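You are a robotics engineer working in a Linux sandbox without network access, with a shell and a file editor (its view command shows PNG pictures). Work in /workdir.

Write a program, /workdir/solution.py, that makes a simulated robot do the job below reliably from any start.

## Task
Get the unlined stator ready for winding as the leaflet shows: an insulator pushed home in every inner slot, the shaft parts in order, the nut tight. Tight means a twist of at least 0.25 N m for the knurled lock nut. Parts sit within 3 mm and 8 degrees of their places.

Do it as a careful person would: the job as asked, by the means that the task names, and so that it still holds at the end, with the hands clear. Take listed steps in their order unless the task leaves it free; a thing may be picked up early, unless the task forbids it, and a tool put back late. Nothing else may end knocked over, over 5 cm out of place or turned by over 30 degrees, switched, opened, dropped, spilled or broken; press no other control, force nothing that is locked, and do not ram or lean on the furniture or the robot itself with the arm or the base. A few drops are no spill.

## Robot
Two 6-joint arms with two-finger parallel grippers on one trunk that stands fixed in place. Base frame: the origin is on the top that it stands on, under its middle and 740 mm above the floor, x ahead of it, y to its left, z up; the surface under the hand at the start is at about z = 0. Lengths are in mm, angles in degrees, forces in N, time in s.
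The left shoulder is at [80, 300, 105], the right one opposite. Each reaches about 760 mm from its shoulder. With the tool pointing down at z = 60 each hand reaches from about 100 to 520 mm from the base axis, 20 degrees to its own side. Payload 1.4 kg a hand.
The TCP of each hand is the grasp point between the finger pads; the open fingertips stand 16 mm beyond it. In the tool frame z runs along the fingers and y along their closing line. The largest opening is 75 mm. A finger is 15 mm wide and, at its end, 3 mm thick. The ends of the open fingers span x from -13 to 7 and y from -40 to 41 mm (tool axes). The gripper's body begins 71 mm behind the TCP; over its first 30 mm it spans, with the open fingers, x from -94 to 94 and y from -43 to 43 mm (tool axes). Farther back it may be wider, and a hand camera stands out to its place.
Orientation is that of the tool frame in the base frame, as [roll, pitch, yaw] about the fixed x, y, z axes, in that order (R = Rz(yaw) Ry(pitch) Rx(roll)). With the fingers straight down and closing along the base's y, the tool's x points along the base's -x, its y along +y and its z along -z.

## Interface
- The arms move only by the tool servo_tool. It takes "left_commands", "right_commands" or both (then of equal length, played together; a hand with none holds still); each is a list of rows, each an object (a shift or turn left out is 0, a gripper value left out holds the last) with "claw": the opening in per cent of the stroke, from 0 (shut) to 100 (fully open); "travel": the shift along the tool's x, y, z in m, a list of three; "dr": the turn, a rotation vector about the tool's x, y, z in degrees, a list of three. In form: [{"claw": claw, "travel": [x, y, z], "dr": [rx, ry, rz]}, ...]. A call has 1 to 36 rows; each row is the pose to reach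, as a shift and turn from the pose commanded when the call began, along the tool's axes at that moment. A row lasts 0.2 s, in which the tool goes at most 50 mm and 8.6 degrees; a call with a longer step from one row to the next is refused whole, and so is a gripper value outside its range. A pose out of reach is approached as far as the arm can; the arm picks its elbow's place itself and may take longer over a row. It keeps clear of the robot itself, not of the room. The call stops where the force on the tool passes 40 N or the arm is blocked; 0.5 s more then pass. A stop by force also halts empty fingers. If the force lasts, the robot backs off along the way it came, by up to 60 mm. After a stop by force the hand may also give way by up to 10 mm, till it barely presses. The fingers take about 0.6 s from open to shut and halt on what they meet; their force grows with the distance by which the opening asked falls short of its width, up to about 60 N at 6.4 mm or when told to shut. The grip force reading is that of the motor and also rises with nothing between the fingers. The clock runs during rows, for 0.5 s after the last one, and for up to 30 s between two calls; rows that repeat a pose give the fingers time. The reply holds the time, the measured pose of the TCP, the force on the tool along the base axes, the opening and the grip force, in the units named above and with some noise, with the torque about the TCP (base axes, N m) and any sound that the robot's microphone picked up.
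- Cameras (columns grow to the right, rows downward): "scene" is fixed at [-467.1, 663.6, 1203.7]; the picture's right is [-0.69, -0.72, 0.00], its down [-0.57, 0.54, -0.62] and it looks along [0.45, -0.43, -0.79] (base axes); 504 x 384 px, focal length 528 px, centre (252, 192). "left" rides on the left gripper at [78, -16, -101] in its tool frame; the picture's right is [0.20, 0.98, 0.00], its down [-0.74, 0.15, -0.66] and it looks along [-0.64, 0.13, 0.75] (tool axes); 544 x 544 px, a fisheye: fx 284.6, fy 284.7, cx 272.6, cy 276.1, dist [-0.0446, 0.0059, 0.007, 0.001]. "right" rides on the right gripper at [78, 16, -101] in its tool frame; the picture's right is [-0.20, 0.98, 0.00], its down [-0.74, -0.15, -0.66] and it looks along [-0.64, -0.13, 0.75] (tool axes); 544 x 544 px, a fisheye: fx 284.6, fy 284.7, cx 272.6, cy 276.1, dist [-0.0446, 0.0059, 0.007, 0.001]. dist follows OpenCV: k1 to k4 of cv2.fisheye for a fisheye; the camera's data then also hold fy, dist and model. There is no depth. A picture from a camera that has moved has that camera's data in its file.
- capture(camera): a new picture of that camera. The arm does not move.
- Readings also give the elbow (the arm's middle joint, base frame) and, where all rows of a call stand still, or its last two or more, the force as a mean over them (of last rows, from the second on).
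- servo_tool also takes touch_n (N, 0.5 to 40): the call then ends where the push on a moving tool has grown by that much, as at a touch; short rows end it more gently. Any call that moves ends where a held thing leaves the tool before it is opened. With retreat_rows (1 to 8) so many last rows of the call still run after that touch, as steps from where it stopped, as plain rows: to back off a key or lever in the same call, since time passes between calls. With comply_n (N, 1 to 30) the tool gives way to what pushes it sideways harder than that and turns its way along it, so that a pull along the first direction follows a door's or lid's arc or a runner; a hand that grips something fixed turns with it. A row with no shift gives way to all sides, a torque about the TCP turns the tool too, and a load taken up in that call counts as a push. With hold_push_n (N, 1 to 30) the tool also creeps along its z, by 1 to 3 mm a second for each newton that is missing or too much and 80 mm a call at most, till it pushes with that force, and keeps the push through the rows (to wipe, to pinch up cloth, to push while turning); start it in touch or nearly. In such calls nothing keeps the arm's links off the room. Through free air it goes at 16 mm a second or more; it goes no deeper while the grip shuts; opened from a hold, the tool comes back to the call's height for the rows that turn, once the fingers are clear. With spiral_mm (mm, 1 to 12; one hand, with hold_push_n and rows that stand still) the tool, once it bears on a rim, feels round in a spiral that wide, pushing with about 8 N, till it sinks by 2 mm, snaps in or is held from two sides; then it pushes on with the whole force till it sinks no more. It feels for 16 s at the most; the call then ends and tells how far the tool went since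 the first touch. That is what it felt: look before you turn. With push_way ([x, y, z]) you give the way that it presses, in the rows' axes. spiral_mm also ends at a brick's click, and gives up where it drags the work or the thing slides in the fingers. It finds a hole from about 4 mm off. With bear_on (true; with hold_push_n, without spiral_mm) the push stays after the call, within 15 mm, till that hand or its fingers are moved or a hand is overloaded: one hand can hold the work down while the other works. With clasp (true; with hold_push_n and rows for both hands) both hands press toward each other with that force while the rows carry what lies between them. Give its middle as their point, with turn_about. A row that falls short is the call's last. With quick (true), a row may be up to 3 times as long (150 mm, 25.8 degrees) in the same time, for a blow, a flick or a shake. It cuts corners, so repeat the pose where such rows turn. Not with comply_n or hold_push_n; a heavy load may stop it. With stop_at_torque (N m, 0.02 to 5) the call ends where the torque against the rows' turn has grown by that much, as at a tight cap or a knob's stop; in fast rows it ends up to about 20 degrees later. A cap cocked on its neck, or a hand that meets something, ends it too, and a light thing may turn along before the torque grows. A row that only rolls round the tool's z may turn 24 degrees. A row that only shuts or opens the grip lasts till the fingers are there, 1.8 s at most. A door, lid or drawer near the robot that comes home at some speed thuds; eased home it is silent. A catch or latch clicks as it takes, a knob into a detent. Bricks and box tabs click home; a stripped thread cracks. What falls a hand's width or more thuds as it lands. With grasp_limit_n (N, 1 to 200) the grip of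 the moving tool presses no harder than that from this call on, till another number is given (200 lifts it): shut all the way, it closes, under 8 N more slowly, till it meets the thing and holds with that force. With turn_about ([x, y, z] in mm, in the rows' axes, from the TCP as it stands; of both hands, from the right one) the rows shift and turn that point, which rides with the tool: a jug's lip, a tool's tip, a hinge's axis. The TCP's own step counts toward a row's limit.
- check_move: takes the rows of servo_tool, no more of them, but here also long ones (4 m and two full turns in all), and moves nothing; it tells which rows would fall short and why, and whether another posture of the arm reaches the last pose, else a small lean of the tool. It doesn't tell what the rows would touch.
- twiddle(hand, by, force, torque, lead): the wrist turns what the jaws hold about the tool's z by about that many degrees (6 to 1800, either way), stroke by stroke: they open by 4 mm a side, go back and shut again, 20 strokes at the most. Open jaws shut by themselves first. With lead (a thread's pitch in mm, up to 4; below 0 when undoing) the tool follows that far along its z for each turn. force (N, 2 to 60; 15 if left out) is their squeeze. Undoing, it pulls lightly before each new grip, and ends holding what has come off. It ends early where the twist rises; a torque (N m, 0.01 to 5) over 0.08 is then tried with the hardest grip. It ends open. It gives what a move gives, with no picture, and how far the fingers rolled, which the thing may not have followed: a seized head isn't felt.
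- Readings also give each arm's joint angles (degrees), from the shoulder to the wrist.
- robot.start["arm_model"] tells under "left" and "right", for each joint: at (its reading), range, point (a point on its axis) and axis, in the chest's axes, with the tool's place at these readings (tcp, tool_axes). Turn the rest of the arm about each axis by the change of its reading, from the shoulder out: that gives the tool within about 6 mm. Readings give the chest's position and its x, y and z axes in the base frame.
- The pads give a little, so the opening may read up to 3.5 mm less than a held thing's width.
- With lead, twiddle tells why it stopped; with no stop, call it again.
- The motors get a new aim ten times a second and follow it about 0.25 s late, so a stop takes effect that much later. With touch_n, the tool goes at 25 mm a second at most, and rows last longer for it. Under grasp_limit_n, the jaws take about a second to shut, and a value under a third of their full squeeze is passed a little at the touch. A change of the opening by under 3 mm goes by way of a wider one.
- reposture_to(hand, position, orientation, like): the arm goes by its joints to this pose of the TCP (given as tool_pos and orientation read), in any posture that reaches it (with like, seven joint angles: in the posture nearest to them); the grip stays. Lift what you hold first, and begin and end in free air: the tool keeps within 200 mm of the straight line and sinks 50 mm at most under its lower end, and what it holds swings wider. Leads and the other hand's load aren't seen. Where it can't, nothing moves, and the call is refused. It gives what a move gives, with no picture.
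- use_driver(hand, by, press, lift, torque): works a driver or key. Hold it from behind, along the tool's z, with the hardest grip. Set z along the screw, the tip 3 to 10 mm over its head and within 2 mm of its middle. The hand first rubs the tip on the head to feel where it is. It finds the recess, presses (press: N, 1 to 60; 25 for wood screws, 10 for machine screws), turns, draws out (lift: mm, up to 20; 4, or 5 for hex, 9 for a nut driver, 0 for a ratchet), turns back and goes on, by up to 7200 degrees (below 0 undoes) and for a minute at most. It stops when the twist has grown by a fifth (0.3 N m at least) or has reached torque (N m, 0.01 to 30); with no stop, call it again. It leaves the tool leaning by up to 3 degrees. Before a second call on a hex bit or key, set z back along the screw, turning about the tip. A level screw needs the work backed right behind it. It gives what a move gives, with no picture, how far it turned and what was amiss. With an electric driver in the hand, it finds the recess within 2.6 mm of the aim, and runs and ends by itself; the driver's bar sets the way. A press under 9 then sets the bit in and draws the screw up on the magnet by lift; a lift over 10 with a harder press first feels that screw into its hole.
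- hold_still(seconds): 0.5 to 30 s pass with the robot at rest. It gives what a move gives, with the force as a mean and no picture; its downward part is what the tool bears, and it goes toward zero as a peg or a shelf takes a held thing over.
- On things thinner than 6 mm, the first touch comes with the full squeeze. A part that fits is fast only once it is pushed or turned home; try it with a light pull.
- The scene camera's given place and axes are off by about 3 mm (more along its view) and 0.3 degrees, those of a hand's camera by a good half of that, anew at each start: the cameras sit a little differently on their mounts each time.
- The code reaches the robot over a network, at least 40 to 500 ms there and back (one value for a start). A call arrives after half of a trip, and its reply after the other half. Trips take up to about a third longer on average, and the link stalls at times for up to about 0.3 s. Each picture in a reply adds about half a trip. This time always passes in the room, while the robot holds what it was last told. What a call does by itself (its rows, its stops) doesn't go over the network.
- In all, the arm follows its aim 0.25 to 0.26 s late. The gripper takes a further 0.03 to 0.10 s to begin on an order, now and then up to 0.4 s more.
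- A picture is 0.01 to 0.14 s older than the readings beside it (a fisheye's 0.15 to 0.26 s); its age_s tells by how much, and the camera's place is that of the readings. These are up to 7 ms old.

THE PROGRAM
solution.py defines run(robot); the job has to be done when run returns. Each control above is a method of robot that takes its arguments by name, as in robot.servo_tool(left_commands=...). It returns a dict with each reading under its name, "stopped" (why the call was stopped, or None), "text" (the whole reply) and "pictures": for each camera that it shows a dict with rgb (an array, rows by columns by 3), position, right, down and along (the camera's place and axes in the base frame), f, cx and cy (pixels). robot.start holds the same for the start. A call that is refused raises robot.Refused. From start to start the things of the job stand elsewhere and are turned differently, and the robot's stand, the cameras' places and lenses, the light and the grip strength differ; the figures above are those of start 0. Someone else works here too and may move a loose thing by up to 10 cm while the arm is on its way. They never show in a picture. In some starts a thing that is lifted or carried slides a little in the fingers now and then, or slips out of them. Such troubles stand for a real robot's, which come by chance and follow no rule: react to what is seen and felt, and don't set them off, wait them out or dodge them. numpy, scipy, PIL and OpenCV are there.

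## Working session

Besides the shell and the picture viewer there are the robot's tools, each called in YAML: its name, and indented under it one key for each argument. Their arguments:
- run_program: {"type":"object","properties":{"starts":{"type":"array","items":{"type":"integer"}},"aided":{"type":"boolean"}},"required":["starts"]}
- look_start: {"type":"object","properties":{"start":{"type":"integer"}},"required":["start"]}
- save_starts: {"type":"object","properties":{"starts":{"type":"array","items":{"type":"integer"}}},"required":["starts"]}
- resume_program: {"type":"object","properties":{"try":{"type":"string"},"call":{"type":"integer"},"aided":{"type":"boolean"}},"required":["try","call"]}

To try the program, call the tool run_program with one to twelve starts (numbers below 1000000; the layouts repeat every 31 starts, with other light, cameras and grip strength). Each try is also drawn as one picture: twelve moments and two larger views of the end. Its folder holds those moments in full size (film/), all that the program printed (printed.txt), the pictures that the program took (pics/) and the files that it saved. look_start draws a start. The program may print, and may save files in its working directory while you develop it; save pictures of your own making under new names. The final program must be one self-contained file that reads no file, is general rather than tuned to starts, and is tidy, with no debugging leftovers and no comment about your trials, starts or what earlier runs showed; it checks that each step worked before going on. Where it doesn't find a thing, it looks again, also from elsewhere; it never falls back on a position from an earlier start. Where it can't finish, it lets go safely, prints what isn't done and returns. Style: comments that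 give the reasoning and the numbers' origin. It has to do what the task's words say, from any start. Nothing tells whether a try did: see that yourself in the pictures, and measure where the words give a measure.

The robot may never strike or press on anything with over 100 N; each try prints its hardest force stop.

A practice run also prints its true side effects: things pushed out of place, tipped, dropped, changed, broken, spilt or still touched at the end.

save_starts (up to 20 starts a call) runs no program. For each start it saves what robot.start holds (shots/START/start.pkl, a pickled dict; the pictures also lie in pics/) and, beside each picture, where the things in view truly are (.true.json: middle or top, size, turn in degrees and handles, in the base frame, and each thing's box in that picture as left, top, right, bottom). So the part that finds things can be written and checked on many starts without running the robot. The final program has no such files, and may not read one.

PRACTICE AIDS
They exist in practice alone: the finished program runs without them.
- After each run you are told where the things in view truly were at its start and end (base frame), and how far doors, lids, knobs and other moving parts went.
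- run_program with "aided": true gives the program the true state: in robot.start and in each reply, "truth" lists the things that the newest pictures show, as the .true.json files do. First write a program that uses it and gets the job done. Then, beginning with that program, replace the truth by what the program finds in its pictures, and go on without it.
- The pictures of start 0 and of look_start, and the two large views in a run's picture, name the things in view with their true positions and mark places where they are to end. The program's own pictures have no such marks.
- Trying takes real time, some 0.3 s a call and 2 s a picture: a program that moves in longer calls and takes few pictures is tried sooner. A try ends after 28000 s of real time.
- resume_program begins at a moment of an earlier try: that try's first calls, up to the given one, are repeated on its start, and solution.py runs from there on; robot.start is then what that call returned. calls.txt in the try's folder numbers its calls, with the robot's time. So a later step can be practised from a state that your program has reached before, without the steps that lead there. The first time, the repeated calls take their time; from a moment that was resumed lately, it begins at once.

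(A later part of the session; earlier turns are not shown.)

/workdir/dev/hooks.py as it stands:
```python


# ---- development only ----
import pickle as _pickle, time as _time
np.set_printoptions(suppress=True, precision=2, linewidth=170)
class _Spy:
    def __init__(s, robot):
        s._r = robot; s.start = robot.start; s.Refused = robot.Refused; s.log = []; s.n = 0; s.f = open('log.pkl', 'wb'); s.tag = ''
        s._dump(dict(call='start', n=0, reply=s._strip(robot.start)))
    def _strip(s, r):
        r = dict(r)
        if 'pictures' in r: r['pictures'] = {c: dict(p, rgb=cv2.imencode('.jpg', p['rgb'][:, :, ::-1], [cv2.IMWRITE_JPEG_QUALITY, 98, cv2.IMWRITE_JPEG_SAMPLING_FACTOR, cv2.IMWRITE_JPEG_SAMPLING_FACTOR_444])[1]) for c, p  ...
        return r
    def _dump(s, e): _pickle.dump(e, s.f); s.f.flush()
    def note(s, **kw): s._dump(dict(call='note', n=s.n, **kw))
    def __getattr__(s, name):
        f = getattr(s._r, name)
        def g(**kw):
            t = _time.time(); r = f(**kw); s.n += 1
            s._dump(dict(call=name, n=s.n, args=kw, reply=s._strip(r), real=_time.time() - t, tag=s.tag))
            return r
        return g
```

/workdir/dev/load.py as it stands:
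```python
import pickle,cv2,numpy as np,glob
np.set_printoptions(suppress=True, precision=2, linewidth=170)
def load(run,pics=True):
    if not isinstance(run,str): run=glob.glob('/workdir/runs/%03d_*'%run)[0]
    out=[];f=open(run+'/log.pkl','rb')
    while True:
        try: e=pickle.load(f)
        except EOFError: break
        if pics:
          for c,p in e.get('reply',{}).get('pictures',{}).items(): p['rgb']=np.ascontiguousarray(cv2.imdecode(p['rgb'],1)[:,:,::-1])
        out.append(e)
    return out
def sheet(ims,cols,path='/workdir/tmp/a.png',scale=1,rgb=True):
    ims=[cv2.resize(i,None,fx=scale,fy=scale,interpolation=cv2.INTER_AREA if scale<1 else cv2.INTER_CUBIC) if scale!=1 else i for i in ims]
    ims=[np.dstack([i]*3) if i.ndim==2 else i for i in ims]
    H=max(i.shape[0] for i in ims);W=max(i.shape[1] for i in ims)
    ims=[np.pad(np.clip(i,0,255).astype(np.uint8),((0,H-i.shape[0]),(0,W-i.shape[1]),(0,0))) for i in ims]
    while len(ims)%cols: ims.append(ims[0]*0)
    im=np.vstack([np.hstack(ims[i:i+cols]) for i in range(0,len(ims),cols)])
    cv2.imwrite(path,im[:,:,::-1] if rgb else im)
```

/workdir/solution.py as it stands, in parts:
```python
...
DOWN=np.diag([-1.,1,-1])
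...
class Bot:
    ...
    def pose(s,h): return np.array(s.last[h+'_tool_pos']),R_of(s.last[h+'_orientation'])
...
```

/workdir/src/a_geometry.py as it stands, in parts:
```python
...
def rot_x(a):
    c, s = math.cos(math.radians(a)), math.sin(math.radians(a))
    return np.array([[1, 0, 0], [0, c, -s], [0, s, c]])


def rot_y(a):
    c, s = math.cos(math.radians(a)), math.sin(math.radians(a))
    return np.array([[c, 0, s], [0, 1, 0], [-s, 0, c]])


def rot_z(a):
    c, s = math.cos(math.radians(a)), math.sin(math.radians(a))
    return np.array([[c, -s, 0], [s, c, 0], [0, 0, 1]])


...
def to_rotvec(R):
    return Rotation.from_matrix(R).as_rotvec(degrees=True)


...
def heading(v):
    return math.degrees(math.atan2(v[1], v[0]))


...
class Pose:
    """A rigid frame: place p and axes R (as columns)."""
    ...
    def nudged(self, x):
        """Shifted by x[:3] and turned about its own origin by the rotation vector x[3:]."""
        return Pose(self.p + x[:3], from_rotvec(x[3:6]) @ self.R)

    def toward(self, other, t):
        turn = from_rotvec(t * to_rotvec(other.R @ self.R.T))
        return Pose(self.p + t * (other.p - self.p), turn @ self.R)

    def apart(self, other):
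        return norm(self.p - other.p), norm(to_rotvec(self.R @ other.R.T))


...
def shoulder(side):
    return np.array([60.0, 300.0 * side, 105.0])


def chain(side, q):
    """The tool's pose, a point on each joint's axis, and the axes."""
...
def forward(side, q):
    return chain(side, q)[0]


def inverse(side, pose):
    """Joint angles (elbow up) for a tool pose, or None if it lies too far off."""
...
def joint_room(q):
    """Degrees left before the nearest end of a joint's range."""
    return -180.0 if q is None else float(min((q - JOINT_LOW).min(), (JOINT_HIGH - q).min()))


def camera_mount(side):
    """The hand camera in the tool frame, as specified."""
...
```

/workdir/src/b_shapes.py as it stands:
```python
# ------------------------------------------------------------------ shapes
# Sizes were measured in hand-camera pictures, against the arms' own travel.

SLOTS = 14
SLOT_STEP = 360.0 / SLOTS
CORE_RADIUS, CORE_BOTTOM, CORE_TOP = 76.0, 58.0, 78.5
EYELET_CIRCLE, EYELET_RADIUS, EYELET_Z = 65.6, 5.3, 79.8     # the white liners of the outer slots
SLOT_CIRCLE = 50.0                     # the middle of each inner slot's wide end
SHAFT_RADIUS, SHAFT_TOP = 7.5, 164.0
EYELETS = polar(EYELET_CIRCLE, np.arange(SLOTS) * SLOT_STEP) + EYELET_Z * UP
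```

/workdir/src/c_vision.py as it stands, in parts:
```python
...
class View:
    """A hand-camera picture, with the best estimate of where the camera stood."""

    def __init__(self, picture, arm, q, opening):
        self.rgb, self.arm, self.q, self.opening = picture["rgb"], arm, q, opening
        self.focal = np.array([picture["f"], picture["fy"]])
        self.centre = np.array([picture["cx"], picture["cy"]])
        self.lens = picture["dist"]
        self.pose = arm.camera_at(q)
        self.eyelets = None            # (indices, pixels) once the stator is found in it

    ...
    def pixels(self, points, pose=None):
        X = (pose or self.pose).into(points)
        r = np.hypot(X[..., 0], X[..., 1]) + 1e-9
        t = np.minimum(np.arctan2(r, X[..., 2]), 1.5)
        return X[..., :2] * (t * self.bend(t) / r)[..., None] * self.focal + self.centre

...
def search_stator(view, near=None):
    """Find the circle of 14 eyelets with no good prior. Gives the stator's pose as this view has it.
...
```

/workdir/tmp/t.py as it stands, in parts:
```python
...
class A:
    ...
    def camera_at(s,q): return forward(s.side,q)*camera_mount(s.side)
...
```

```bash
cd /workdir && cat dev/base1.py && cat dev/exp5.py && cat tmp/fit.py && cat tmp/t.py
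```

```text
import numpy as np, cv2, pickle, time, math
from scipy.spatial.transform import Rotation as Rot
np.set_printoptions(suppress=True,precision=2,linewidth=170)
def R_of(rpy): return Rot.from_euler('xyz',rpy,degrees=True).as_matrix()
def Rz(a): return Rot.from_euler('z',a,degrees=True).as_matrix()
def Ry(a): return Rot.from_euler('y',a,degrees=True).as_matrix()
def Rx(a): return Rot.from_euler('x',a,degrees=True).as_matrix()
def rv(R): return Rot.from_matrix(R).as_rotvec(degrees=True)
def Rv(v): return Rot.from_rotvec(v,degrees=True).as_matrix()
DOWN=np.diag([-1.,1,-1])
SIDE={'left':1,'right':-1}
LO=np.array([-148,-88,2,-88,2,-118.]);HI=np.array([173,118,175,88,178,118.])
T0=np.array([[0,0,1.],[0,1,0],[-1,0,0]])
def fk(h,q,full=False):
    s=SIDE[h]
    R1=Rz(-s*q[0]); o=np.array([60,300.*s,105])
    p2=o+R1@[20,0,0]; R2=R1@Ry(q[1]); p3=p2+R2@[0,0,264]
    R3=R2@Ry(q[2]-90); p4=p3+R3@[245,0,60]; R4=R3@Ry(q[3]); p5=p4+R4@[74,0,0]
    R5=R4@Rz(s*(q[4]-90)); R6=R5@Rx(-s*q[5]); p=p5+R6@[166.3,0,-44]
    if full: return p,R6@T0,[o,p2,p3,p4,p5,p5],[np.array([0,0,-s*1.]),R1[:,1],R1[:,1],R1[:,1],s*R4[:,2],-s*R5[:,0]]
    return p,R6@T0
def jac(h,q):
    p,R,P,A=fk(h,q,True)
    return np.array([np.r_[np.cross(a,p-o)*np.pi/180,a] for o,a in zip(P,A)]).T
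def ik(h,p,R):
    s=SIDE[h]; w=p-166.3*R[:,2]-44*R[:,0]-[60,300*s,105]
    az=math.degrees(math.atan2(w[1],w[0])); M=Rz(-az)@R@T0.T
    ph=math.degrees(math.atan2(-M[2,0],M[0,0])); 
    if ph<-90: ph+=360
    a5=math.degrees(math.asin(np.clip(M[1,0],-1,1)))
    N=Rz(-a5)@Ry(-ph)@M; a6=math.degrees(math.atan2(N[2,1],N[1,1]))
    r=math.hypot(w[0],w[1])-20-74*math.cos(math.radians(ph)); z=w[2]+74*math.sin(math.radians(ph))
    L=math.hypot(245,60); d=math.hypot(r,z)
    c=(264**2+d*d-L*L)/(2*264*d)
    if abs(c)>1: return None
    q2=math.degrees(math.atan2(r,z)-math.acos(c))
    er,ez=r-264*math.sin(math.radians(q2)),z-264*math.cos(math.radians(q2))
    p3=math.degrees(math.atan2(-ez,er)+math.atan2(60,245))
    return np.array([-s*az,q2,p3-q2+90,ph-p3,90+s*a5,-s*a6])
def margin(q): return -999 if q is None else min((q-LO).min(),(HI-q).min())
def tool(yaw,pitch=0,roll=0): return Rz(yaw)@Ry(-pitch)@Rx(roll)@DOWN
def az_of(h,p): return math.degrees(math.atan2(p[1]-300*SIDE[h],p[0]-60))
class Bot:
    def __init__(s,robot):
        s.r=robot; s.last=robot.start; s.log=[]; s.mv=[]
        s.cmd={h:[np.array(s.last[h+'_tool_pos']),R_of(s.last[h+'_orientation'])] for h in('left','right')}
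    def pose(s,h): return np.array(s.last[h+'_tool_pos']),R_of(s.last[h+'_orientation'])
    def q(s,h): return np.delete(s.last[h+'_joint angles'],2)
    def play(s,h,poses,claw=None,quiet=False,**kw):
        while poses:
            part,poses=poses[:36],poses[36:]
            p0,R0=s.cmd[h]; rows=[]
            for p,R in part:
                row={'travel':(R0.T@(p-p0)/1000).tolist(),'dr':rv(R0.T@R).tolist()}
                if claw is not None: row['claw']=claw
                rows.append(row)
            s.last=s.r.servo_tool(**{h+'_commands':rows},**kw)
            s.cmd[h]=list(part[-1])
            s.mv.append((h,s.cmd[h],{k:v for k,v in s.last.items() if k!='pictures'}))
        pp,RR=s.pose(h);p,R=s.cmd[h]
        if not quiet: print(h,'cmd',p.round(1),'err',(pp-p).round(1),'rot',rv(RR@R.T).round(2),'F',s.last[h+'_ft_force'],'q',s.q(h),s.last['stopped'],'t',s.last['time'],[k for k in s.last if 'reach' in k] or '')
        return s.last
    def move(s,h,p,R=None,claw=None,step=30,astep=7,hold=1,**kw):
        p0,R0=s.cmd[h]; p=np.array(p,float); R=R0 if R is None else R
        v=rv(R0.T@R)
        n=int(max(1,np.ceil(np.linalg.norm(p-p0)/step),np.ceil(np.linalg.norm(v)/astep)))
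        poses=[(p0+(p-p0)*i/n,R0@Rv(v*i/n)) for i in list(range(1,n+1))+[n]*hold]
        m=min(margin(ik(h,*a)) for a in poses)
        if m<0.5: print('UNREACHABLE',p,m,ik(h,p,R)); return None
        return s.play(h,poses,claw,**kw)
    def jmove(s,h,p,R,claw=None,hold=1,**kw):
        q0=ik(h,*s.cmd[h]); q1=ik(h,np.array(p,float),R)
        if margin(q1)<0.5: print('UNREACHABLE',p,q1); return None
        for n in range(1,200):
            poses=[fk(h,q0+(q1-q0)*i/n) for i in range(n+1)]
            if all(np.linalg.norm(a[0]-b[0])<40 and np.linalg.norm(rv(a[1].T@b[1]))<8 for a,b in zip(poses,poses[1:])): break
        return s.play(h,poses[1:]+poses[-1:]*hold,claw,**kw)
    def cap(s,c,tag=''):
        r=s.r.capture(camera=c)
        s.log.append(dict(tag=tag,cam=c,pic=r['pictures'][c],truth=r.get('truth'),last={k:v for k,v in s.last.items() if k!='pictures'},cmd=dict(s.cmd)))
        return r['pictures'][c]
    def save(s): pickle.dump((s.log,s.mv),open('log.pkl','wb'))
V=[(0,0,85,80,90,0),(40,0,85,80,90,0),(62,0,85,84,85,85),(25,10,75,84,85,85),(-15,10,75,84,85,85),(-55,10,75,84,85,85),(-50,-10,92,84,90,0),
(-85,-12,96,84,90,-85),(-45,-12,96,84,90,-85),(-5,-12,96,84,90,-85),(35,-12,96,84,90,-85),(70,-12,96,84,90,-85)]
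def run(robot):
    robot=_Spy(robot)
    b=Bot(robot);t0=time.time()
    for h in SIDE:
        p,R=b.pose(h); b.move(h,[p[0]-10,p[1],148],DOWN,quiet=True,hold=0); b.move(h,[p[0]-20,p[1],205],tool(0,18),quiet=True,hold=0)
    b.jmove('right',*fk('right',[-25,-5,88,82,90,0]),quiet=True)
    for h in SIDE:
        for q in V:
            b.jmove(h,*fk(h,np.array(q,float)),hold=2,quiet=True,claw=100); b.cap(h)
        b.jmove(h,*fk(h,[-25,-5,88,82,90,0]),quiet=True)
    print('real',time.time()-t0,time.time())
exec(open('dev/base1.py').read());exec(open('dev/vis0.py').read())
from scipy.optimize import least_squares
L,mv=pickle.load(open('runs/005_start1/log.pkl','rb'))
L=[e for e in L if e['tag']=='cal'];out=pickle.load(open('tmp/rings.pkl','rb'))
def mount(h):
    s=SIDE[h];M=np.array([[0.2030*s,-0.7385,-0.6430],[0.9792,0.1535*s,0.1328*s],[0,-0.6566,0.7543]]);u,_,v=np.linalg.svd(M)
    return np.array([78,-16*s,-101.]),u@v
D=[]
for e,o in zip(L,out):
    h=e['cam'];c=Cam(e['pic']);mp,mR=mount(h);R=c.R@mR.T;p=c.p-R@mp;q=ik(h,p,R)
    D.append((h,q,o[0]-[300,45,60],o[1],ik(h,*e['cmd'][h])))
def grav(h,q):
    p,R,P,A=fk(h,q,True)
    ms=[(1,(P[1]+P[2])/2,1.4),(2,(P[2]+P[3])/2,1.0),(3,(P[3]+P[4])/2,.45),(4,P[4]+20*R[:,2],.4),(5,P[4]+80*R[:,2]+10*R[:,0],.8)]
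    return np.array([sum(A[j]@np.cross(c-P[j],[0,0,-9.81*m]) for k,c,m in ms if k>=j)/1000 for j in range(6)])
GT=[grav(d[0],d[1]) for d in D]
def res(x,mode):
    r=[]
    for (h,q,cp,cR,qc),g in zip(D,GT):
        y=x[5:].reshape(2,-1)[int(h=='right')]
        dq=y[:6].copy()
        if 'f' in mode: dq+=y[12:18]*g
        if 'b' in mode: dq+=y[18:24]*np.tanh((qc-q)/0.05)
        if 's' in mode: dq+=y[24:30]*(q-[40,20,70,75,90,0])/100
        p,R=fk(h,q+dq);mp,mR=mount(h)
        pc=p+R@(mp+y[6:9]);Rc=R@mR@Rv(y[9:12])
        r.append(np.r_[pc-(x[:3]+Rz(x[3])@cp*x[4]),3*rv(Rc@(Rz(x[3])@cR).T)])
    pr=np.tile(np.r_[[3]*6,[1.5]*3,[.2]*3,[1]*6,[1]*6,[2]*6],2)
    return np.r_[np.ravel(r),0.3*x[5:]/pr]
if __name__=='__main__':
  for mode in ['','f','fb','fs','fbs']:
    o=least_squares(res,np.r_[300,45,50,0,1,np.zeros(60)],args=(mode,))
    r=o.fun[:-60].reshape(-1,6);print(mode,o.x[:4],o.x[4]*72,'rms',np.sqrt((r**2).mean(0))/[1,1,1,3,3,3]);print(o.x[5:].reshape(2,-1))
for f in ('src/a_geometry.py','src/b_shapes.py','src/c_vision.py','dev/load.py'): exec(open(f).read())
import time
class A:
    def __init__(s,side): s.side=side
    def camera_at(s,q): return forward(s.side,q)*camera_mount(s.side)
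def mkview(e):
    (h,pic),=e['reply']['pictures'].items();a=A(1 if h=='left' else -1)
    u,_,v=np.linalg.svd(np.array([pic['right'],pic['down'],pic['along']]).T)
    return View(pic,a,inverse(a.side,Pose(pic['position'],u@v)*camera_mount(a.side).inv()),75)
if __name__=='__main__':
  for s in (2,9,17,25):
    L=load(f'runs/008_start{s}');print(s)
    for i,e in enumerate([e for e in L if e['call']=='capture']):
        v=mkview(e);p0=v.pose;t=time.time();st=search_stator(v)
        if st: print('  ',i,st.p,round(heading(st.R[:,0]),1),len(v.eyelets[0]),to_rotvec(v.pose.R@p0.R.T),v.pose.p-p0.p,'d',round(norm(v.pose.p-st.p-80*UP)),'t %.2f'%(time.time()-t))
```

View /workdir/start0/pics/000_scene.png

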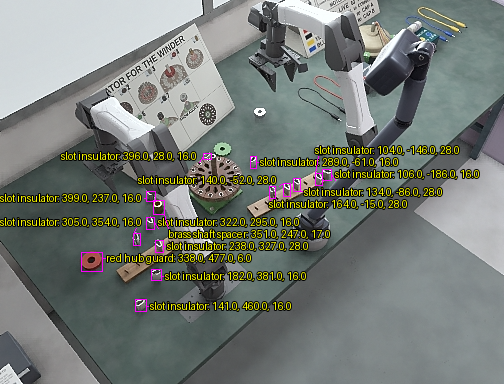

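```bash
cd /workdir && ls start0/pics runs/005_start1 runs/008_start2 | head -60 && cat shots/1/pics/000_scene.true.json | head -c 3000; ls shots/1 shots/1/pics
```

```text
runs/005_start1:
calls.txt
film
film.png
log.pkl
pics
printed.txt
solution.py

runs/008_start2:
calls.txt
film
film.png
log.pkl
pics
printed.txt
solution.py

start0/pics:
000_left.json
000_left.png
000_right.json
000_right.png
000_scene.json
000_scene.png
{"time_s": 0.0, "things": [{"name": "slot insulator", "centre": [299.0, 414.0, 16.0], "size": [23.0, 15.0, 32.0], "yaw": 12.0, "tilt": 0, "foot_top_z": [0.0, 32.0], "box": [110, 130, 119, 145]}, {"name": "slot insulator", "centre": [193.0, 328.0, 16.0], "size": [23.0, 15.0, 32.0], "yaw": -4.0, "tilt": 0, "foot_top_z": [0.0, 32.0], "box": [107, 171, 118, 187]}, {"name": "slot insulator", "centre": [154.0, 298.0, 16.0], "size": [23.0, 15.0, 32.0], "yaw": 67.0, "tilt": 0, "foot_top_z": [0.0, 32.0], "box": [106, 188, 116, 204]}, {"name": "slot insulator", "centre": [341.0, 271.0, 16.0], "size": [23.0, 15.0, 32.0], "yaw": -98.0, "tilt": 0, "foot_top_z": [0.0, 32.0], "box": [168, 141, 178, 156]}, {"name": "slot insulator", "centre": [312.0, 230.0, 16.0], "size": [23.0, 15.0, 32.0], "yaw": -22.0, "tilt": 0, "foot_top_z": [0.0, 32.0], "box": [175, 155, 185, 170]}, {"name": "slot insulator", "centre": [296.0, 165.0, 16.0], "size": [23.0, 15.0, 32.0], "yaw": -138.0, "tilt": 0, "foot_top_z": [0.0, 32.0], "box": [196, 169, 203, 186]}, {"name": "slot insulator", "centre": [145.0, -5.0, 16.0], "size": [23.0, 15.0, 32.0], "yaw": -154.0, "tilt": 0, "foot_top_z": [0.0, 32.0], "box": [223, 250, 231, 268]}, {"name": "slot insulator", "centre": [135.0, -105.0, 16.0], "size": [23.0, 15.0, 32.0], "yaw": 4.0, "tilt": 0, "foot_top_z": [0.0, 32.0], "box": [265, 277, 275, 295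]}, {"name": "slot insulator", "centre": [212.0, -153.0, 28.0], "size": [23.0, 15.0, 32.0], "yaw": -5.0, "tilt": 0, "foot_top_z": [12.0, 44.0], "box": [307, 255, 317, 272]}, {"name": "slot insulator", "centre": [360.0, -143.0, 16.0], "size": [23.0, 15.0, 32.0], "yaw": 79.0, "tilt": 0, "foot_top_z": [0.0, 32.0], "box": [333, 206, 344, 221]}, {"name": "slot insulator", "centre": [207.0, -220.0, 28.0], "size": [23.0, 15.0, 32.0], "yaw": -5.0, "tilt": 0, "foot_top_z": [12.0, 44.0], "box": [338, 272, 349, 290]}, {"name": "slot insulator", "centre": [204.0, -254.0, 28.0], "size": [23.0, 15.0, 32.0], "yaw": -5.0, "tilt": 0, "foot_top_z": [12.0, 44.0], "box": [354, 282, 365, 300]}, {"name": "slot insulator", "centre": [299.0, -243.0, 16.0], "size": [23.0, 15.0, 32.0], "yaw": -9.0, "tilt": 0, "foot_top_z": [0.0, 32.0], "box": [367, 246, 378, 263]}, {"name": "slot insulator", "centre": [350.0, -343.0, 16.0], "size": [23.0, 15.0, 32.0], "yaw": 96.0, "tilt": 0, "foot_top_z": [0.0, 32.0], "box": [422, 250, 438, 265]}, {"name": "red hub guard", "centre": [290.0, -115.0, 6.0], "size": [52.0, 52.0, 12.0], "yaw": -91.0, "tilt": 0, "foot_top_z": [0.0, 12.0], "box": [298, 223, 324, 246]}, {"name": "brass shaft spacer", "centre": [394.0, 218.0, 17.0], "size": [25.0, 24.0, 34.0], "yaw": 175.0, "tilt": 0, "foot_top_z": [0.0, 34.0], "box": [199, 135, 211, 152]}]}shots/1:
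pics
start.pkl

shots/1/pics:
000_left.json
000_left.png
000_left.true.json
000_right.json
000_right.png
000_right.true.json
000_scene.json
000_scene.png
000_scene.true.json
```

```bash
cd /workdir && cat > tmp/v.py <<'E'
exec(open('dev/load.py').read())
L=load('runs/008_start2')
C=[e for e in L if e['call']=='capture']
sheet([list(e['reply']['pictures'].values())[0]['rgb'] for e in C[:12]],4,scale=0.7)
E
python3 tmp/v.py; ls runs/005_start1/pics | head; ls runs/006_start5/pics
```

```text
000_left.json
000_left.png
000_right.json
000_right.png
000_scene.json
000_scene.png
003_left.json
003_left.png
006_left.json
006_left.png
000_left.json
000_left.png
000_right.json
000_right.png
000_scene.json
000_scene.png
003_right.json
003_right.png
009_right.json
009_right.png
014_right.json
014_right.png
019_right.json
019_right.png
024_right.json
024_right.png
029_right.json
029_right.png
034_right.json
034_right.png
039_right.json
039_right.png
044_right.json
044_right.png
052_right.json
052_right.png
054_right.json
054_right.png
057_right.json
057_right.png
060_right.json
060_right.png
065_right.json
065_right.png
067_right.json
067_right.png
071_right.json
071_right.png
073_right.json
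073_right.png
```

View /workdir/tmp/a.png

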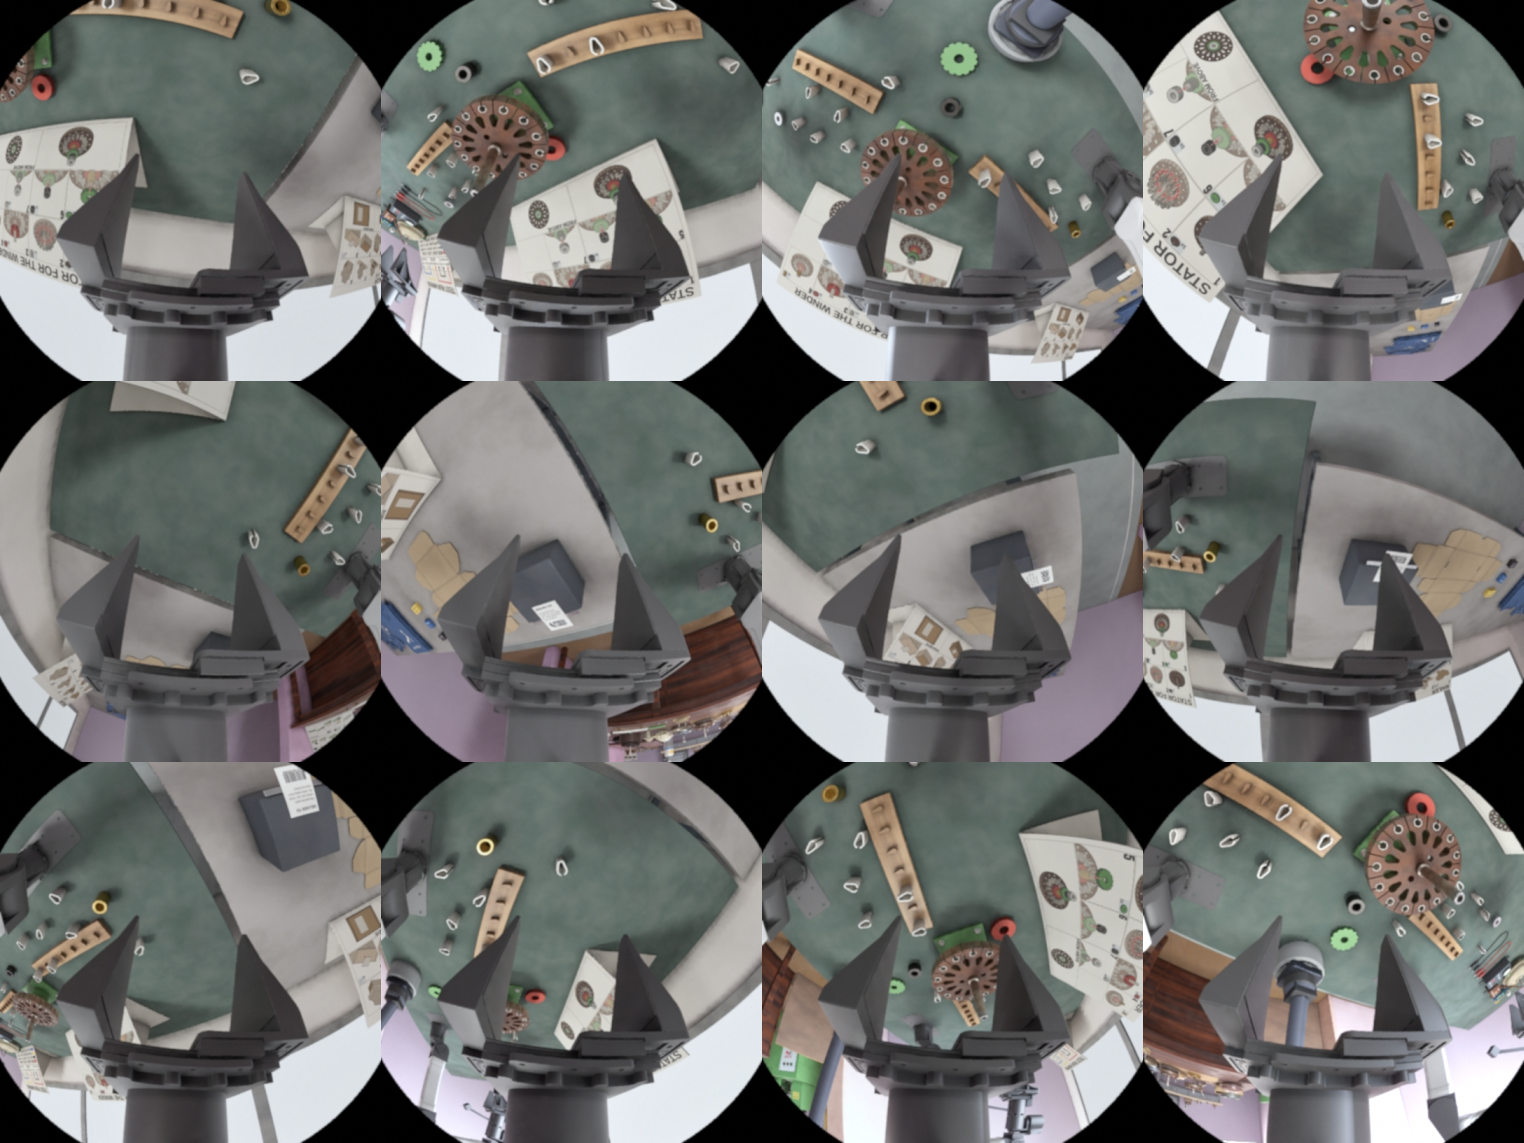

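```bash
cd /workdir && cat > tmp/v.py <<'E'
exec(open('dev/load.py').read())
L,mv=pickle.load(open('runs/006_start5/log.pkl','rb'))
print([(e['tag'],e['cam']) for e in L])
sheet([e['pic']['rgb'] for e in L[6:]],4,scale=0.7)
E
python3 tmp/v.py
```

```text
[('ins', 'right'), ('ins', 'right'), ('ins', 'right'), ('ins', 'right'), ('ins', 'right'), ('ins', 'right'), ('ins', 'right'), ('ins', 'right'), ('ins', 'right'), ('grip', 'right'), ('grip', 'right'), ('grip', 'right'), ('grip', 'right'), ('leaf', 'right'), ('leaf', 'right'), ('side', 'right'), ('side', 'right')]
```

View /workdir/tmp/a.png

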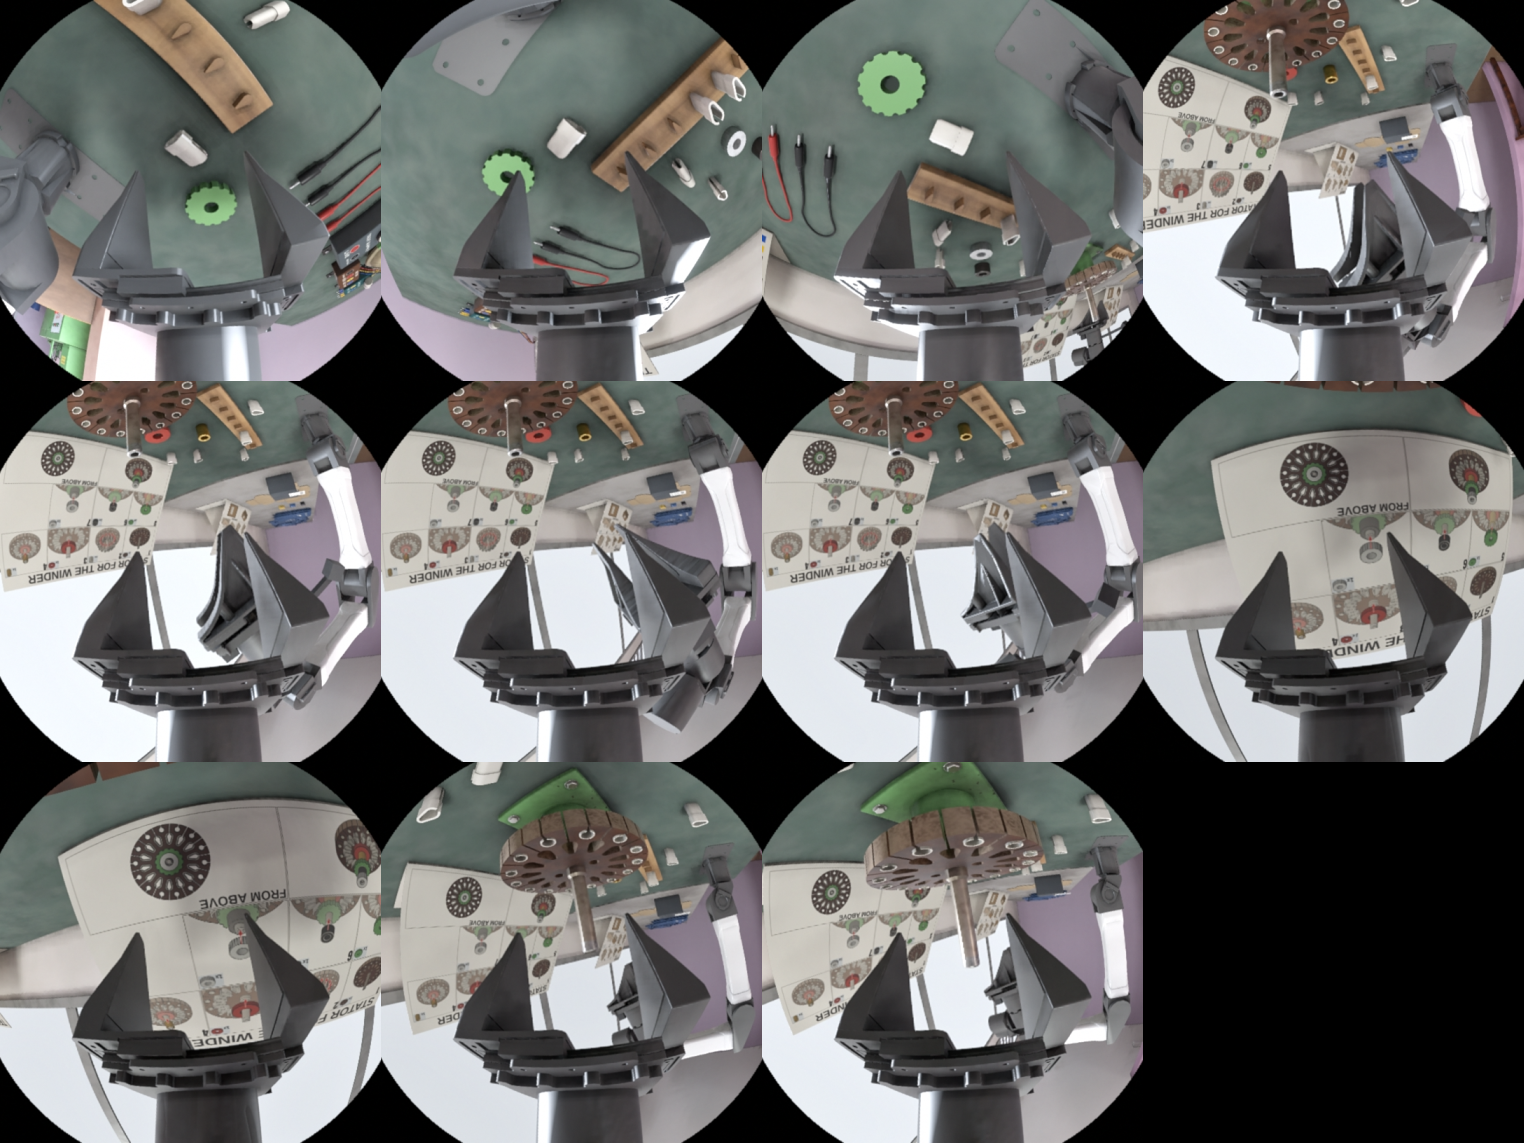

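```bash
cd /workdir && cat > src/e_arm.py <<'E'
# -------------------------------------------------------------------- arms

# Friction holds a moving joint this far behind its command (measured from the readings).
FRICTION_LAG = np.array([0.25, 0.6, 0.5, 0.45, 0.5, 0.4])
# What may be wrong with an arm's readings, and by how much as a rule: joint offsets, play
# in the gears, sag per N m of weight, and the camera's seat (mm, degrees).
OFFSET, PLAY, SAG, SEAT = slice(0, 6), slice(6, 12), slice(12, 18), slice(18, 24)
USUAL_ERROR = np.r_[np.zeros(6), np.full(6, 0.15), np.zeros(12)]
ERROR_SPREAD = np.r_[np.full(6, 2.0), np.full(6, 0.1), np.full(6, 0.1), np.full(3, 1.5), np.full(3, 0.2)]
LINK_WEIGHTS = np.array([14.0, 10.0, 4.5, 4.0, 8.0])        # N, rough: the sag factors absorb the scale


def weight_torques(side, q):
    """The torque of the arm's own weight on each joint, in N m."""
    tool, points, axes = chain(side, q)
    middles = np.r_[(points[1:4] + points[2:5]) / 2, points[4] + np.outer([20, 80], tool.R[:, 2])]
    levers = np.array([LINK_WEIGHTS[max(j - 1, 0):] @ (middles[max(j - 1, 0):] - points[j]) for j in range(6)])
    return (axes[:, 1] * levers[:, 0] - axes[:, 0] * levers[:, 1]) / 1000


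class Stance:
    """An arm's joint readings, with the way that each joint last went."""

    def __init__(self, side, q, way):
        self.side, self.q, self.way, self.torques = side, q, way.copy(), weight_torques(side, q)

    def angles(self, errors):
        return self.q + errors[OFFSET] - errors[PLAY] * self.way + errors[SAG] * self.torques

    def camera(self, errors):
        return forward(self.side, self.angles(errors)) * seated_camera(self.side, errors)


def seated_camera(side, errors):
    return camera_mount(side).nudged(errors[SEAT])


class Arm:
    """Moves one arm in true coordinates, making up for its reading errors and its friction."""

    def __init__(self, robot, name):
        self.robot, self.name, self.side = robot, name, 1 if name == "left" else -1
        self.errors = USUAL_ERROR.copy()
        self.way = np.zeros(6)
        self.read(robot.start)
        self.command = self.q.copy()       # as joint readings; the robot never reports it
        self.claw = 100.0

    def read(self, reply):
        value = lambda key: np.array(reply[f"{self.name}_{key}"], float)
        R = Rotation.from_euler("xyz", value("orientation"), degrees=True).as_matrix()
        q = inverse(self.side, Pose(value("tool_pos"), R))
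        self.q = np.delete(value("joint angles"), 2) if q is None else q
        self.force, self.torque = value("ft_force"), value("wrist_torque")
        self.opening, self.reply = float(value("grip_width")), reply

    @property
    def angles(self):
        return Stance(self.side, self.q, self.way).angles(self.errors)

    @property
    def tool(self):
        return forward(self.side, self.angles)

    def solve(self, pose):
        return inverse(self.side, pose)

    def reading_for(self, angles):
        """What the motors read at these true angles, the play aside."""
        return angles - self.errors[OFFSET] - self.errors[SAG] * weight_torques(self.side, angles)

    def room(self, angles):
        return -180.0 if angles is None else joint_room(angles - self.errors[OFFSET])

    def look(self):
        picture = self.robot.capture(camera=self.name)["pictures"][self.name]
        u, _, v = np.linalg.svd(np.array([picture[k] for k in ("right", "down", "along")]).T)
        q = inverse(self.side, Pose(picture["position"], u @ v) * camera_mount(self.side).inv())
        self.q = self.q if q is None else q
        return View(picture, self, Stance(self.side, self.q, self.way))

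    def send(self, commands, **options):
        """Play these joint commands as rows. Gives False if the robot ended a call early."""
        for first in range(0, len(commands), 36):
            origin, rows = forward(self.side, self.command).inv(), []
            for command in commands[first:first + 36]:
                step = origin * forward(self.side, command)
                rows.append({"travel": (step.p / 1000).tolist(), "dr": to_rotvec(step.R).tolist(),
                             "claw": self.claw})
            self.read(self.robot.servo_tool(**{f"{self.name}_commands": rows}, **options))
            self.command = command
            if self.reply["stopped"] or any("out of reach" in key for key in self.reply):
                self.resync()
                return False
        return True

    def resync(self):
        """After a stop the robot takes the pose that it has reached as its command."""
        self.command = self.q.copy()

    def follow(self, path, rest=0, trim=0.0, **options):
        """Go through these true joint angles, a row each, and rest for some rows at the last."""
        commands, turned = [], self.angles
        for angles in path:
            moved = abs(angles - turned) > 0.15
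            self.way = np.where(moved, np.sign(angles - turned), self.way)
            turned = np.where(moved, angles, turned)
            command = self.reading_for(angles) + (FRICTION_LAG + self.errors[PLAY]) * self.way + trim
            commands.append(np.clip(command, JOINT_LOW + 0.3, JOINT_HIGH - 0.3))
        return self.send(self.within_row_limits(commands) + commands[-1:] * rest, **options)

    def within_row_limits(self, commands):
        rows = [self.command]
        for command in commands:
            last = rows[-1]
            shift, turn = forward(self.side, last).apart(forward(self.side, command))
            count = max(1, math.ceil(shift / 44), math.ceil(turn / 8))
            rows += [last + (command - last) * (i + 1) / count for i in range(count)]
        return rows[1:]

    def line(self, start, goal, step):
        """Joint angles along a straight line of the tool, in steps of that many mm."""
        shift, turn = start.apart(goal)
        count = max(1, math.ceil(shift / step), math.ceil(turn / 7))
        return [self.solve(start.toward(goal, (i + 1) / count)) for i in range(count)]

    def grip(self, opening, rows=1, **options):
        self.claw = float(np.clip(opening / 0.75, 0, 100))
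        return self.send([self.command] * rows, **options)


E
cat > src/f_calibrate.py <<'E'
# ------------------------------------------------------------- calibration

def stator_frame(x):
    return Pose([x[0], x[1], 0.0], rot_z(x[2]))


def pose_miss(a, b):
    return np.r_[a.p - b.p, to_rotvec(a.R @ b.R.T)]


class Sighting:
    """A view's camera pose in the stator's frame, and how far that is to be trusted."""

    def __init__(self, view, stator):
        self.arm, self.stance, self.pose = view.arm, view.stance, stator.inv() * view.pose
        points = stator.out(EYELETS[view.eyelets[0]])
        slope = np.array([(view.pixels(points, view.pose.nudged(0.01 * e)) - view.pixels(points)).ravel()
                          for e in np.eye(6)]).T / 0.01
        # An eyelet is found to about 0.12 px, and a joint is where its model says to 0.08 degrees.
        _, joints, axes = chain(self.stance.side, self.stance.q)
        wobble = 0.08 * np.c_[np.radians(np.cross(axes, view.pose.p - joints)), axes]
        spread = 0.12 ** 2 * np.linalg.inv(slope.T @ slope) + wobble.T @ wobble \
            + np.diag([0.2, 0.2, 0.2, 0.03, 0.03, 0.03]) ** 2
        self.weight = np.linalg.inv(np.linalg.cholesky(spread))


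def calibrate(arms, stator, sightings):
    """Fit the arms' reading errors and the stator's place to all that the cameras saw."""
    def unpack(x):
        return stator_frame(x), dict(zip(arms, USUAL_ERROR + ERROR_SPREAD * x[3:].reshape(len(arms), -1)))

    def misses(x):
        frame, errors = unpack(x)
        return np.concatenate([x[3:]] + [s.weight @ pose_miss(s.stance.camera(errors[s.arm]), frame * s.pose)
                                         for s in sightings])

    x = np.concatenate([stator.p[:2], [heading(stator.R[:, 0])]]
                       + [(arm.errors - USUAL_ERROR) / ERROR_SPREAD for arm in arms])
    fit = least_squares(misses, x, loss="soft_l1", f_scale=2.0, ftol=1e-4)
    stator, errors = unpack(fit.x)
    for arm in arms:
        arm.errors = errors[arm]
    return stator


E
python3 - <<'E'
import re
s=open('/workdir/src/c_vision.py').read()
s=s.replace('''    def __init__(self, picture, arm, q, opening):
        self.rgb, self.arm, self.q, self.opening = picture["rgb"], arm, q, opening''','''    def __init__(self, picture, arm, stance):
        self.rgb, self.arm, self.stance, self.opening = picture["rgb"], arm, stance, arm.opening''')
s=s.replace("self.pose = arm.camera_at(q)","self.pose = stance.camera(arm.errors)")
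open('/workdir/src/c_vision.py','w').write(s)
E
cat > dev/common.py <<'E'
def tool_R(yaw, pitch=0, roll=0): return rot_z(yaw) @ rot_y(-pitch) @ rot_x(roll) @ DOWN
def bearing(arm, p): return heading(np.asarray(p) - shoulder(arm.side))
def jgo(arm, angles, rest=0, **kw):
    a0 = arm.angles; angles = np.array(angles, float)
    assert arm.room(angles) > 0, angles
    for n in range(1, 200):
        P = [forward(arm.side, a0 + (angles - a0) * i / n) for i in range(n + 1)]
        if all(a.apart(b)[0] < 40 and a.apart(b)[1] < 7.5 for a, b in zip(P, P[1:])): break
    return arm.follow([a0 + (angles - a0) * (i + 1) / n for i in range(n)], rest, **kw)
def lgo(arm, goal, step=30, rest=0, **kw):
    path = arm.line(arm.tool, goal, step)
    assert min(arm.room(a) for a in path) > 0, path
    return arm.follow(path, rest, **kw)
def say(arm, tag, goal=None):
    t = arm.tool
    print(tag, 't', arm.reply['time'], 'p', t.p, *(('err', t.p - goal.p, to_rotvec(t.R @ goal.R.T)) if goal else ()), 'F', arm.force, 'w', arm.opening, 'c-q', arm.command - arm.q, arm.reply['stopped'] or '')
PARK = np.array([-25, -5, 88, 82, 90, 0.])
def raise_arms(arms):
    for a in arms:
        p = a.tool.p
        a.follow(a.line(a.tool, Pose([p[0] - 10, p[1], 148], DOWN), 30) + a.line(Pose([p[0] - 10, p[1], 148], DOWN), Pose([p[0] - 20, p[1], 205], tool_R(0, 18)), 30))
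def stator_views(arm, stator):
    out = []
    for yaw, pitch, roll in ((0, 22, 0), (80, 20, 10), (-80, 20, -10), (0, 35, 0), (-60, 15, 10), (60, 15, -10)):
        b = bearing(arm, stator.p)
        R = rot_z(b) @ rot_y(-pitch) @ rot_x(roll) @ rot_z(yaw) @ DOWN
        for d in (135, 125, 115):
            P = Pose(stator.p + 80 * UP - R @ [35, 0, d], R)
            if arm.room(arm.solve(P)) > 1 and P.p[2] > 188: out.append(arm.solve(P)); break
    return out
def quick_cal(arms, use, centre):
    stator = None; S = []
    for a in use:
        for ang in stator_views(a, Pose(centre)):
            jgo(a, ang, 2); v = a.look(); st = search_stator(v, stator)
            if st is None: print('no stator'); continue
            stator = st; S.append(Sighting(v, stator))
            if len(S) in (1, 3): stator = calibrate(arms, stator, S)
        jgo(a, PARK)
    stator = calibrate(arms, stator, S)
    print('stator', stator.p, heading(stator.R[:, 0]), len(S))
    for a in use: print(a.errors.reshape(4, 6))
    return stator, S
E
cat > mk.sh <<'E'
#!/bin/sh
# usage: mk.sh [dev files...]
cd /workdir; cat src/*.py "$@" > solution.py; python3 -c "import ast;ast.parse(open('solution.py').read())" && wc -l solution.py
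E
chmod +x mk.sh
cat > dev/exp6.py <<'E'
def run(robot):
    robot = _Spy(robot)
    L, R = arms = [Arm(robot, 'left'), Arm(robot, 'right')]
    raise_arms(arms); jgo(R, PARK); say(L, 'L'); say(R, 'R')
    stator, S = quick_cal(arms, arms, [284, 40, 0])
    robot.note(errors=[a.errors for a in arms], stator=(stator.p, stator.R), S=[(s.arm.name, s.stance.q, s.stance.way, s.pose.p, s.pose.R, s.weight) for s in S])
    _pickle.dump(([a.errors for a in arms], stator.p, stator.R), open('cal.pkl', 'wb'))
    print('n', robot.n); say(L, 'L'); say(R, 'R')
    # the right camera looks at the left gripper from the side
    Rr = rot_z(70) @ rot_y(-80) @ DOWN
    jgo(R, R.solve(Pose([250, -10, 300], Rr)), 2); say(R, 'R')
    c = R.tool.out([45, 0, 120]); print(c)
    for yaw, pitch, op in ((0, 40, 75), (0, 40, 15), (90, 40, 15), (-90, 40, 40), (45, 40, 15)):
        Rl = rot_z(-35) @ rot_y(-pitch) @ rot_z(yaw) @ DOWN
        P = Pose(c - Rl @ [0, 0, -50] + [0, 40, 0], Rl); ang = L.solve(P)
        if L.room(ang) < 1: print('no', ang); continue
        L.claw = op / .75; jgo(L, ang, 2); v = R.look(); robot.note(cam=(v.pose.p, v.pose.R), tool=(L.tool.p, L.tool.R), op=L.opening)
E
./mk.sh dev/hooks.py dev/common.py dev/exp6.py
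cat > tmp/t2.py <<'E'
exec(open('solution.py').read())
class Rb: start=_pickle.load(open('shots/1/start.pkl','rb'))
L,R=Arm(Rb,'left'),Arm(Rb,'right')
for a in (L,R):
    for q in stator_views(a,Pose([284,40,0])): print(q,forward(a.side,q).p)
Rr = rot_z(70) @ rot_y(-80) @ DOWN
P=Pose([250, -10, 300], Rr);print(R.solve(P));c=P.out([45,0,120]);print(c)
for yaw, pitch, op in ((0, 40, 75), (0, 40, 15), (90, 40, 15), (-90, 40, 40), (45, 40, 15)):
        Rl = rot_z(-35) @ rot_y(-pitch) @ rot_z(yaw) @ DOWN
        P = Pose(c - Rl @ [0, 0, -50] + [0, 40, 0], Rl); print(P.p,L.solve(P))
E
python3 tmp/t2.py
```

```text
586 solution.py
[49.25  4.33 78.69 74.98 90.    0.  ] [272.17  53.73 218.28]
[43.7  -7.58 93.16 73.59 98.06 74.73] [264.67  78.53 212.63]
[ 54.81  -7.58  93.16  73.59  81.94 -74.73] [248.76  64.82 212.63]
[ 49.25 -15.12 102.08  58.03  90.     0.  ] [252.17  76.94 210.66]
[ 70.52  12.23  74.2   83.17 104.73 -38.77] [233.09  17.45 207.86]
[27.99 12.23 74.2  83.17 75.27 38.77] [313.84  87.02 207.86]
[56.62 19.98 59.31 78.7  90.    0.  ] [274.03  24.87 218.28]
[ 61.05   6.28  79.46  73.59  81.54 -75.8 ] [252.23  10.87 212.63]
[52.2   6.28 79.46 73.59 98.46 75.8 ] [269.77  -0.69 212.63]
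[56.62 -1.61 90.71 55.9  90.    0.  ] [257.17  -0.72 210.66]
[39.12 27.47 55.59 85.59 75.98 42.58] [319.57   0.28 198.35]
[ 74.12  27.47  55.59  85.59 104.02 -42.58] [233.47  57.01 198.35]
[ 46.37 -32.1  122.67  10.32  66.75  -4.35]
[287.75  93.71 234.85]
[314.07 115.27 196.54] [ 36.33 -16.22 108.45  47.78  90.85   1.02]
[314.07 115.27 196.54] [ 36.33 -16.22 108.45  47.78  90.85   1.02]
[314.07 115.27 196.54] [ 24.5  -23.74 119.67  44.54  83.27  81.92]
[314.07 115.27 196.54] [ 48.46 -23.14 119.27  44.66  98.61 -79.61]
[314.07 115.27 196.54] [ 28.7  -18.35 111.79  46.73  85.95  40.16]
```

run_program:
  starts: [1]
  aided: true

```text
start 1: the program ran to its end; ended at 92 s after 40 calls; force stops 0; side effects: none; picture: runs/009_start1/film.png
truly, at the start (base frame, mm): slot insulator middle [299.0, 414.0, 16.0], turned 12.0 degrees; slot insulator middle [193.0, 328.0, 16.0], turned -4.0 degrees; slot insulator middle [154.0, 298.0, 16.0], turned 67.0 degrees; slot insulator middle [341.0, 271.0, 16.0], turned -98.0 degrees; slot insulator middle [312.0, 230.0, 16.0], turned -22.0 degrees; slot insulator middle [296.0, 165.0, 16.0], turned -138.0 degrees; slot insulator middle [145.0, -5.0, 16.0], turned -154.0 degrees; slot insulator middle [135.0, -105.0, 16.0], turned 4.0 degrees; slot insulator middle [212.0, -153.0, 28.0], turned -5.0 degrees; slot insulator middle [360.0, -143.0, 16.0], turned 79.0 degrees; slot insulator middle [207.0, -220.0, 28.0], turned -5.0 degrees; slot insulator middle [204.0, -254.0, 28.0], turned -5.0 degrees; slot insulator middle [299.0, -243.0, 16.0], turned -9.0 degrees; slot insulator middle [350.0, -343.0, 16.0], turned 96.0 degrees; red hub guard middle [290.0, -115.0, 6.0], turned -91.0 degrees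; brass shaft spacer middle [394.0, 218.0, 17.0], turned 175.0 degrees
truly, at the end (base frame, mm): slot insulator middle [299.0, 414.0, 16.0], turned 12.0 degrees; slot insulator middle [193.0, 328.0, 16.0], turned -4.0 degrees; slot insulator middle [154.0, 298.0, 16.0], turned 67.0 degrees; slot insulator middle [341.0, 271.0, 16.0], turned -98.0 degrees; slot insulator middle [312.0, 230.0, 16.0], turned -22.0 degrees; slot insulator middle [296.0, 165.0, 16.0], turned -138.0 degrees; slot insulator middle [145.0, -5.0, 16.0], turned -154.0 degrees; slot insulator middle [135.0, -105.0, 16.0], turned 4.0 degrees; slot insulator middle [212.0, -153.0, 28.0], turned -5.0 degrees; slot insulator middle [360.0, -143.0, 16.0], turned 79.0 degrees; slot insulator middle [207.0, -220.0, 28.0], turned -5.0 degrees; slot insulator middle [204.0, -254.0, 28.0], turned -5.0 degrees; slot insulator middle [299.0, -243.0, 16.0], turned -9.0 degrees; slot insulator middle [350.0, -343.0, 16.0], turned 96.0 degrees; red hub guard middle [290.0, -115.0, 6.0], turned -91.0 degrees; brass shaft spacer middle [394.0, 218.0, 17.0], turned 175.0 degrees
L t 1.7 p [377.46 294.31 203.35] F [ 5.1 -0.6  5.1] w 75.0 c-q [ 0.16 -0.53  0.05 -0.22  0.48  0.32] 
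R t 4.9 p [ 288.64 -406.45  213.02] F [ 4.8 -1.5  5.9] w 75.0 c-q [-0.36 -0.32  0.02  0.8  -0.64 -0.51] 
stator [285.73  37.55   0.  ] -0.7514590303944989 12
[[-0.1   0.08 -0.02 -0.06 -1.62  0.66]
 [ 0.09  0.06  0.07  0.12  0.13  0.11]
 [-0.    0.04  0.    0.01  0.   -0.  ]
 [ 3.33 -0.42 -1.02 -0.02  0.03 -0.  ]]
[[-0.9  -0.08 -0.11  1.73 -0.06 -0.61]
 [ 0.1   0.08 -0.08  0.04  0.07  0.04]
 [-0.    0.09  0.02  0.01 -0.01  0.  ]
 [ 0.55  0.11 -1.64 -0.03 -0.2  -0.01]]
n 29
L t 33.8 p [289.12 407.47 212.51] F [5.4 1.6 3.8] w 75.0 c-q [-0.3  -0.44  0.15 -0.35  0.39 -0.33] 
R t 65.5 p [ 281.13 -407.61  211.22] F [ 5.5 -1.8  5.5] w 75.0 c-q [-0.24 -0.46  0.36 -0.19 -0.46  0.51] 
R t 70.8 p [247.95 -10.42 300.51] F [1. 0. 2.] w 75.0 c-q [-0.03 -0.18  0.27 -0.46 -0.67 -0.42] 
[285.67  93.5  235.68]
```

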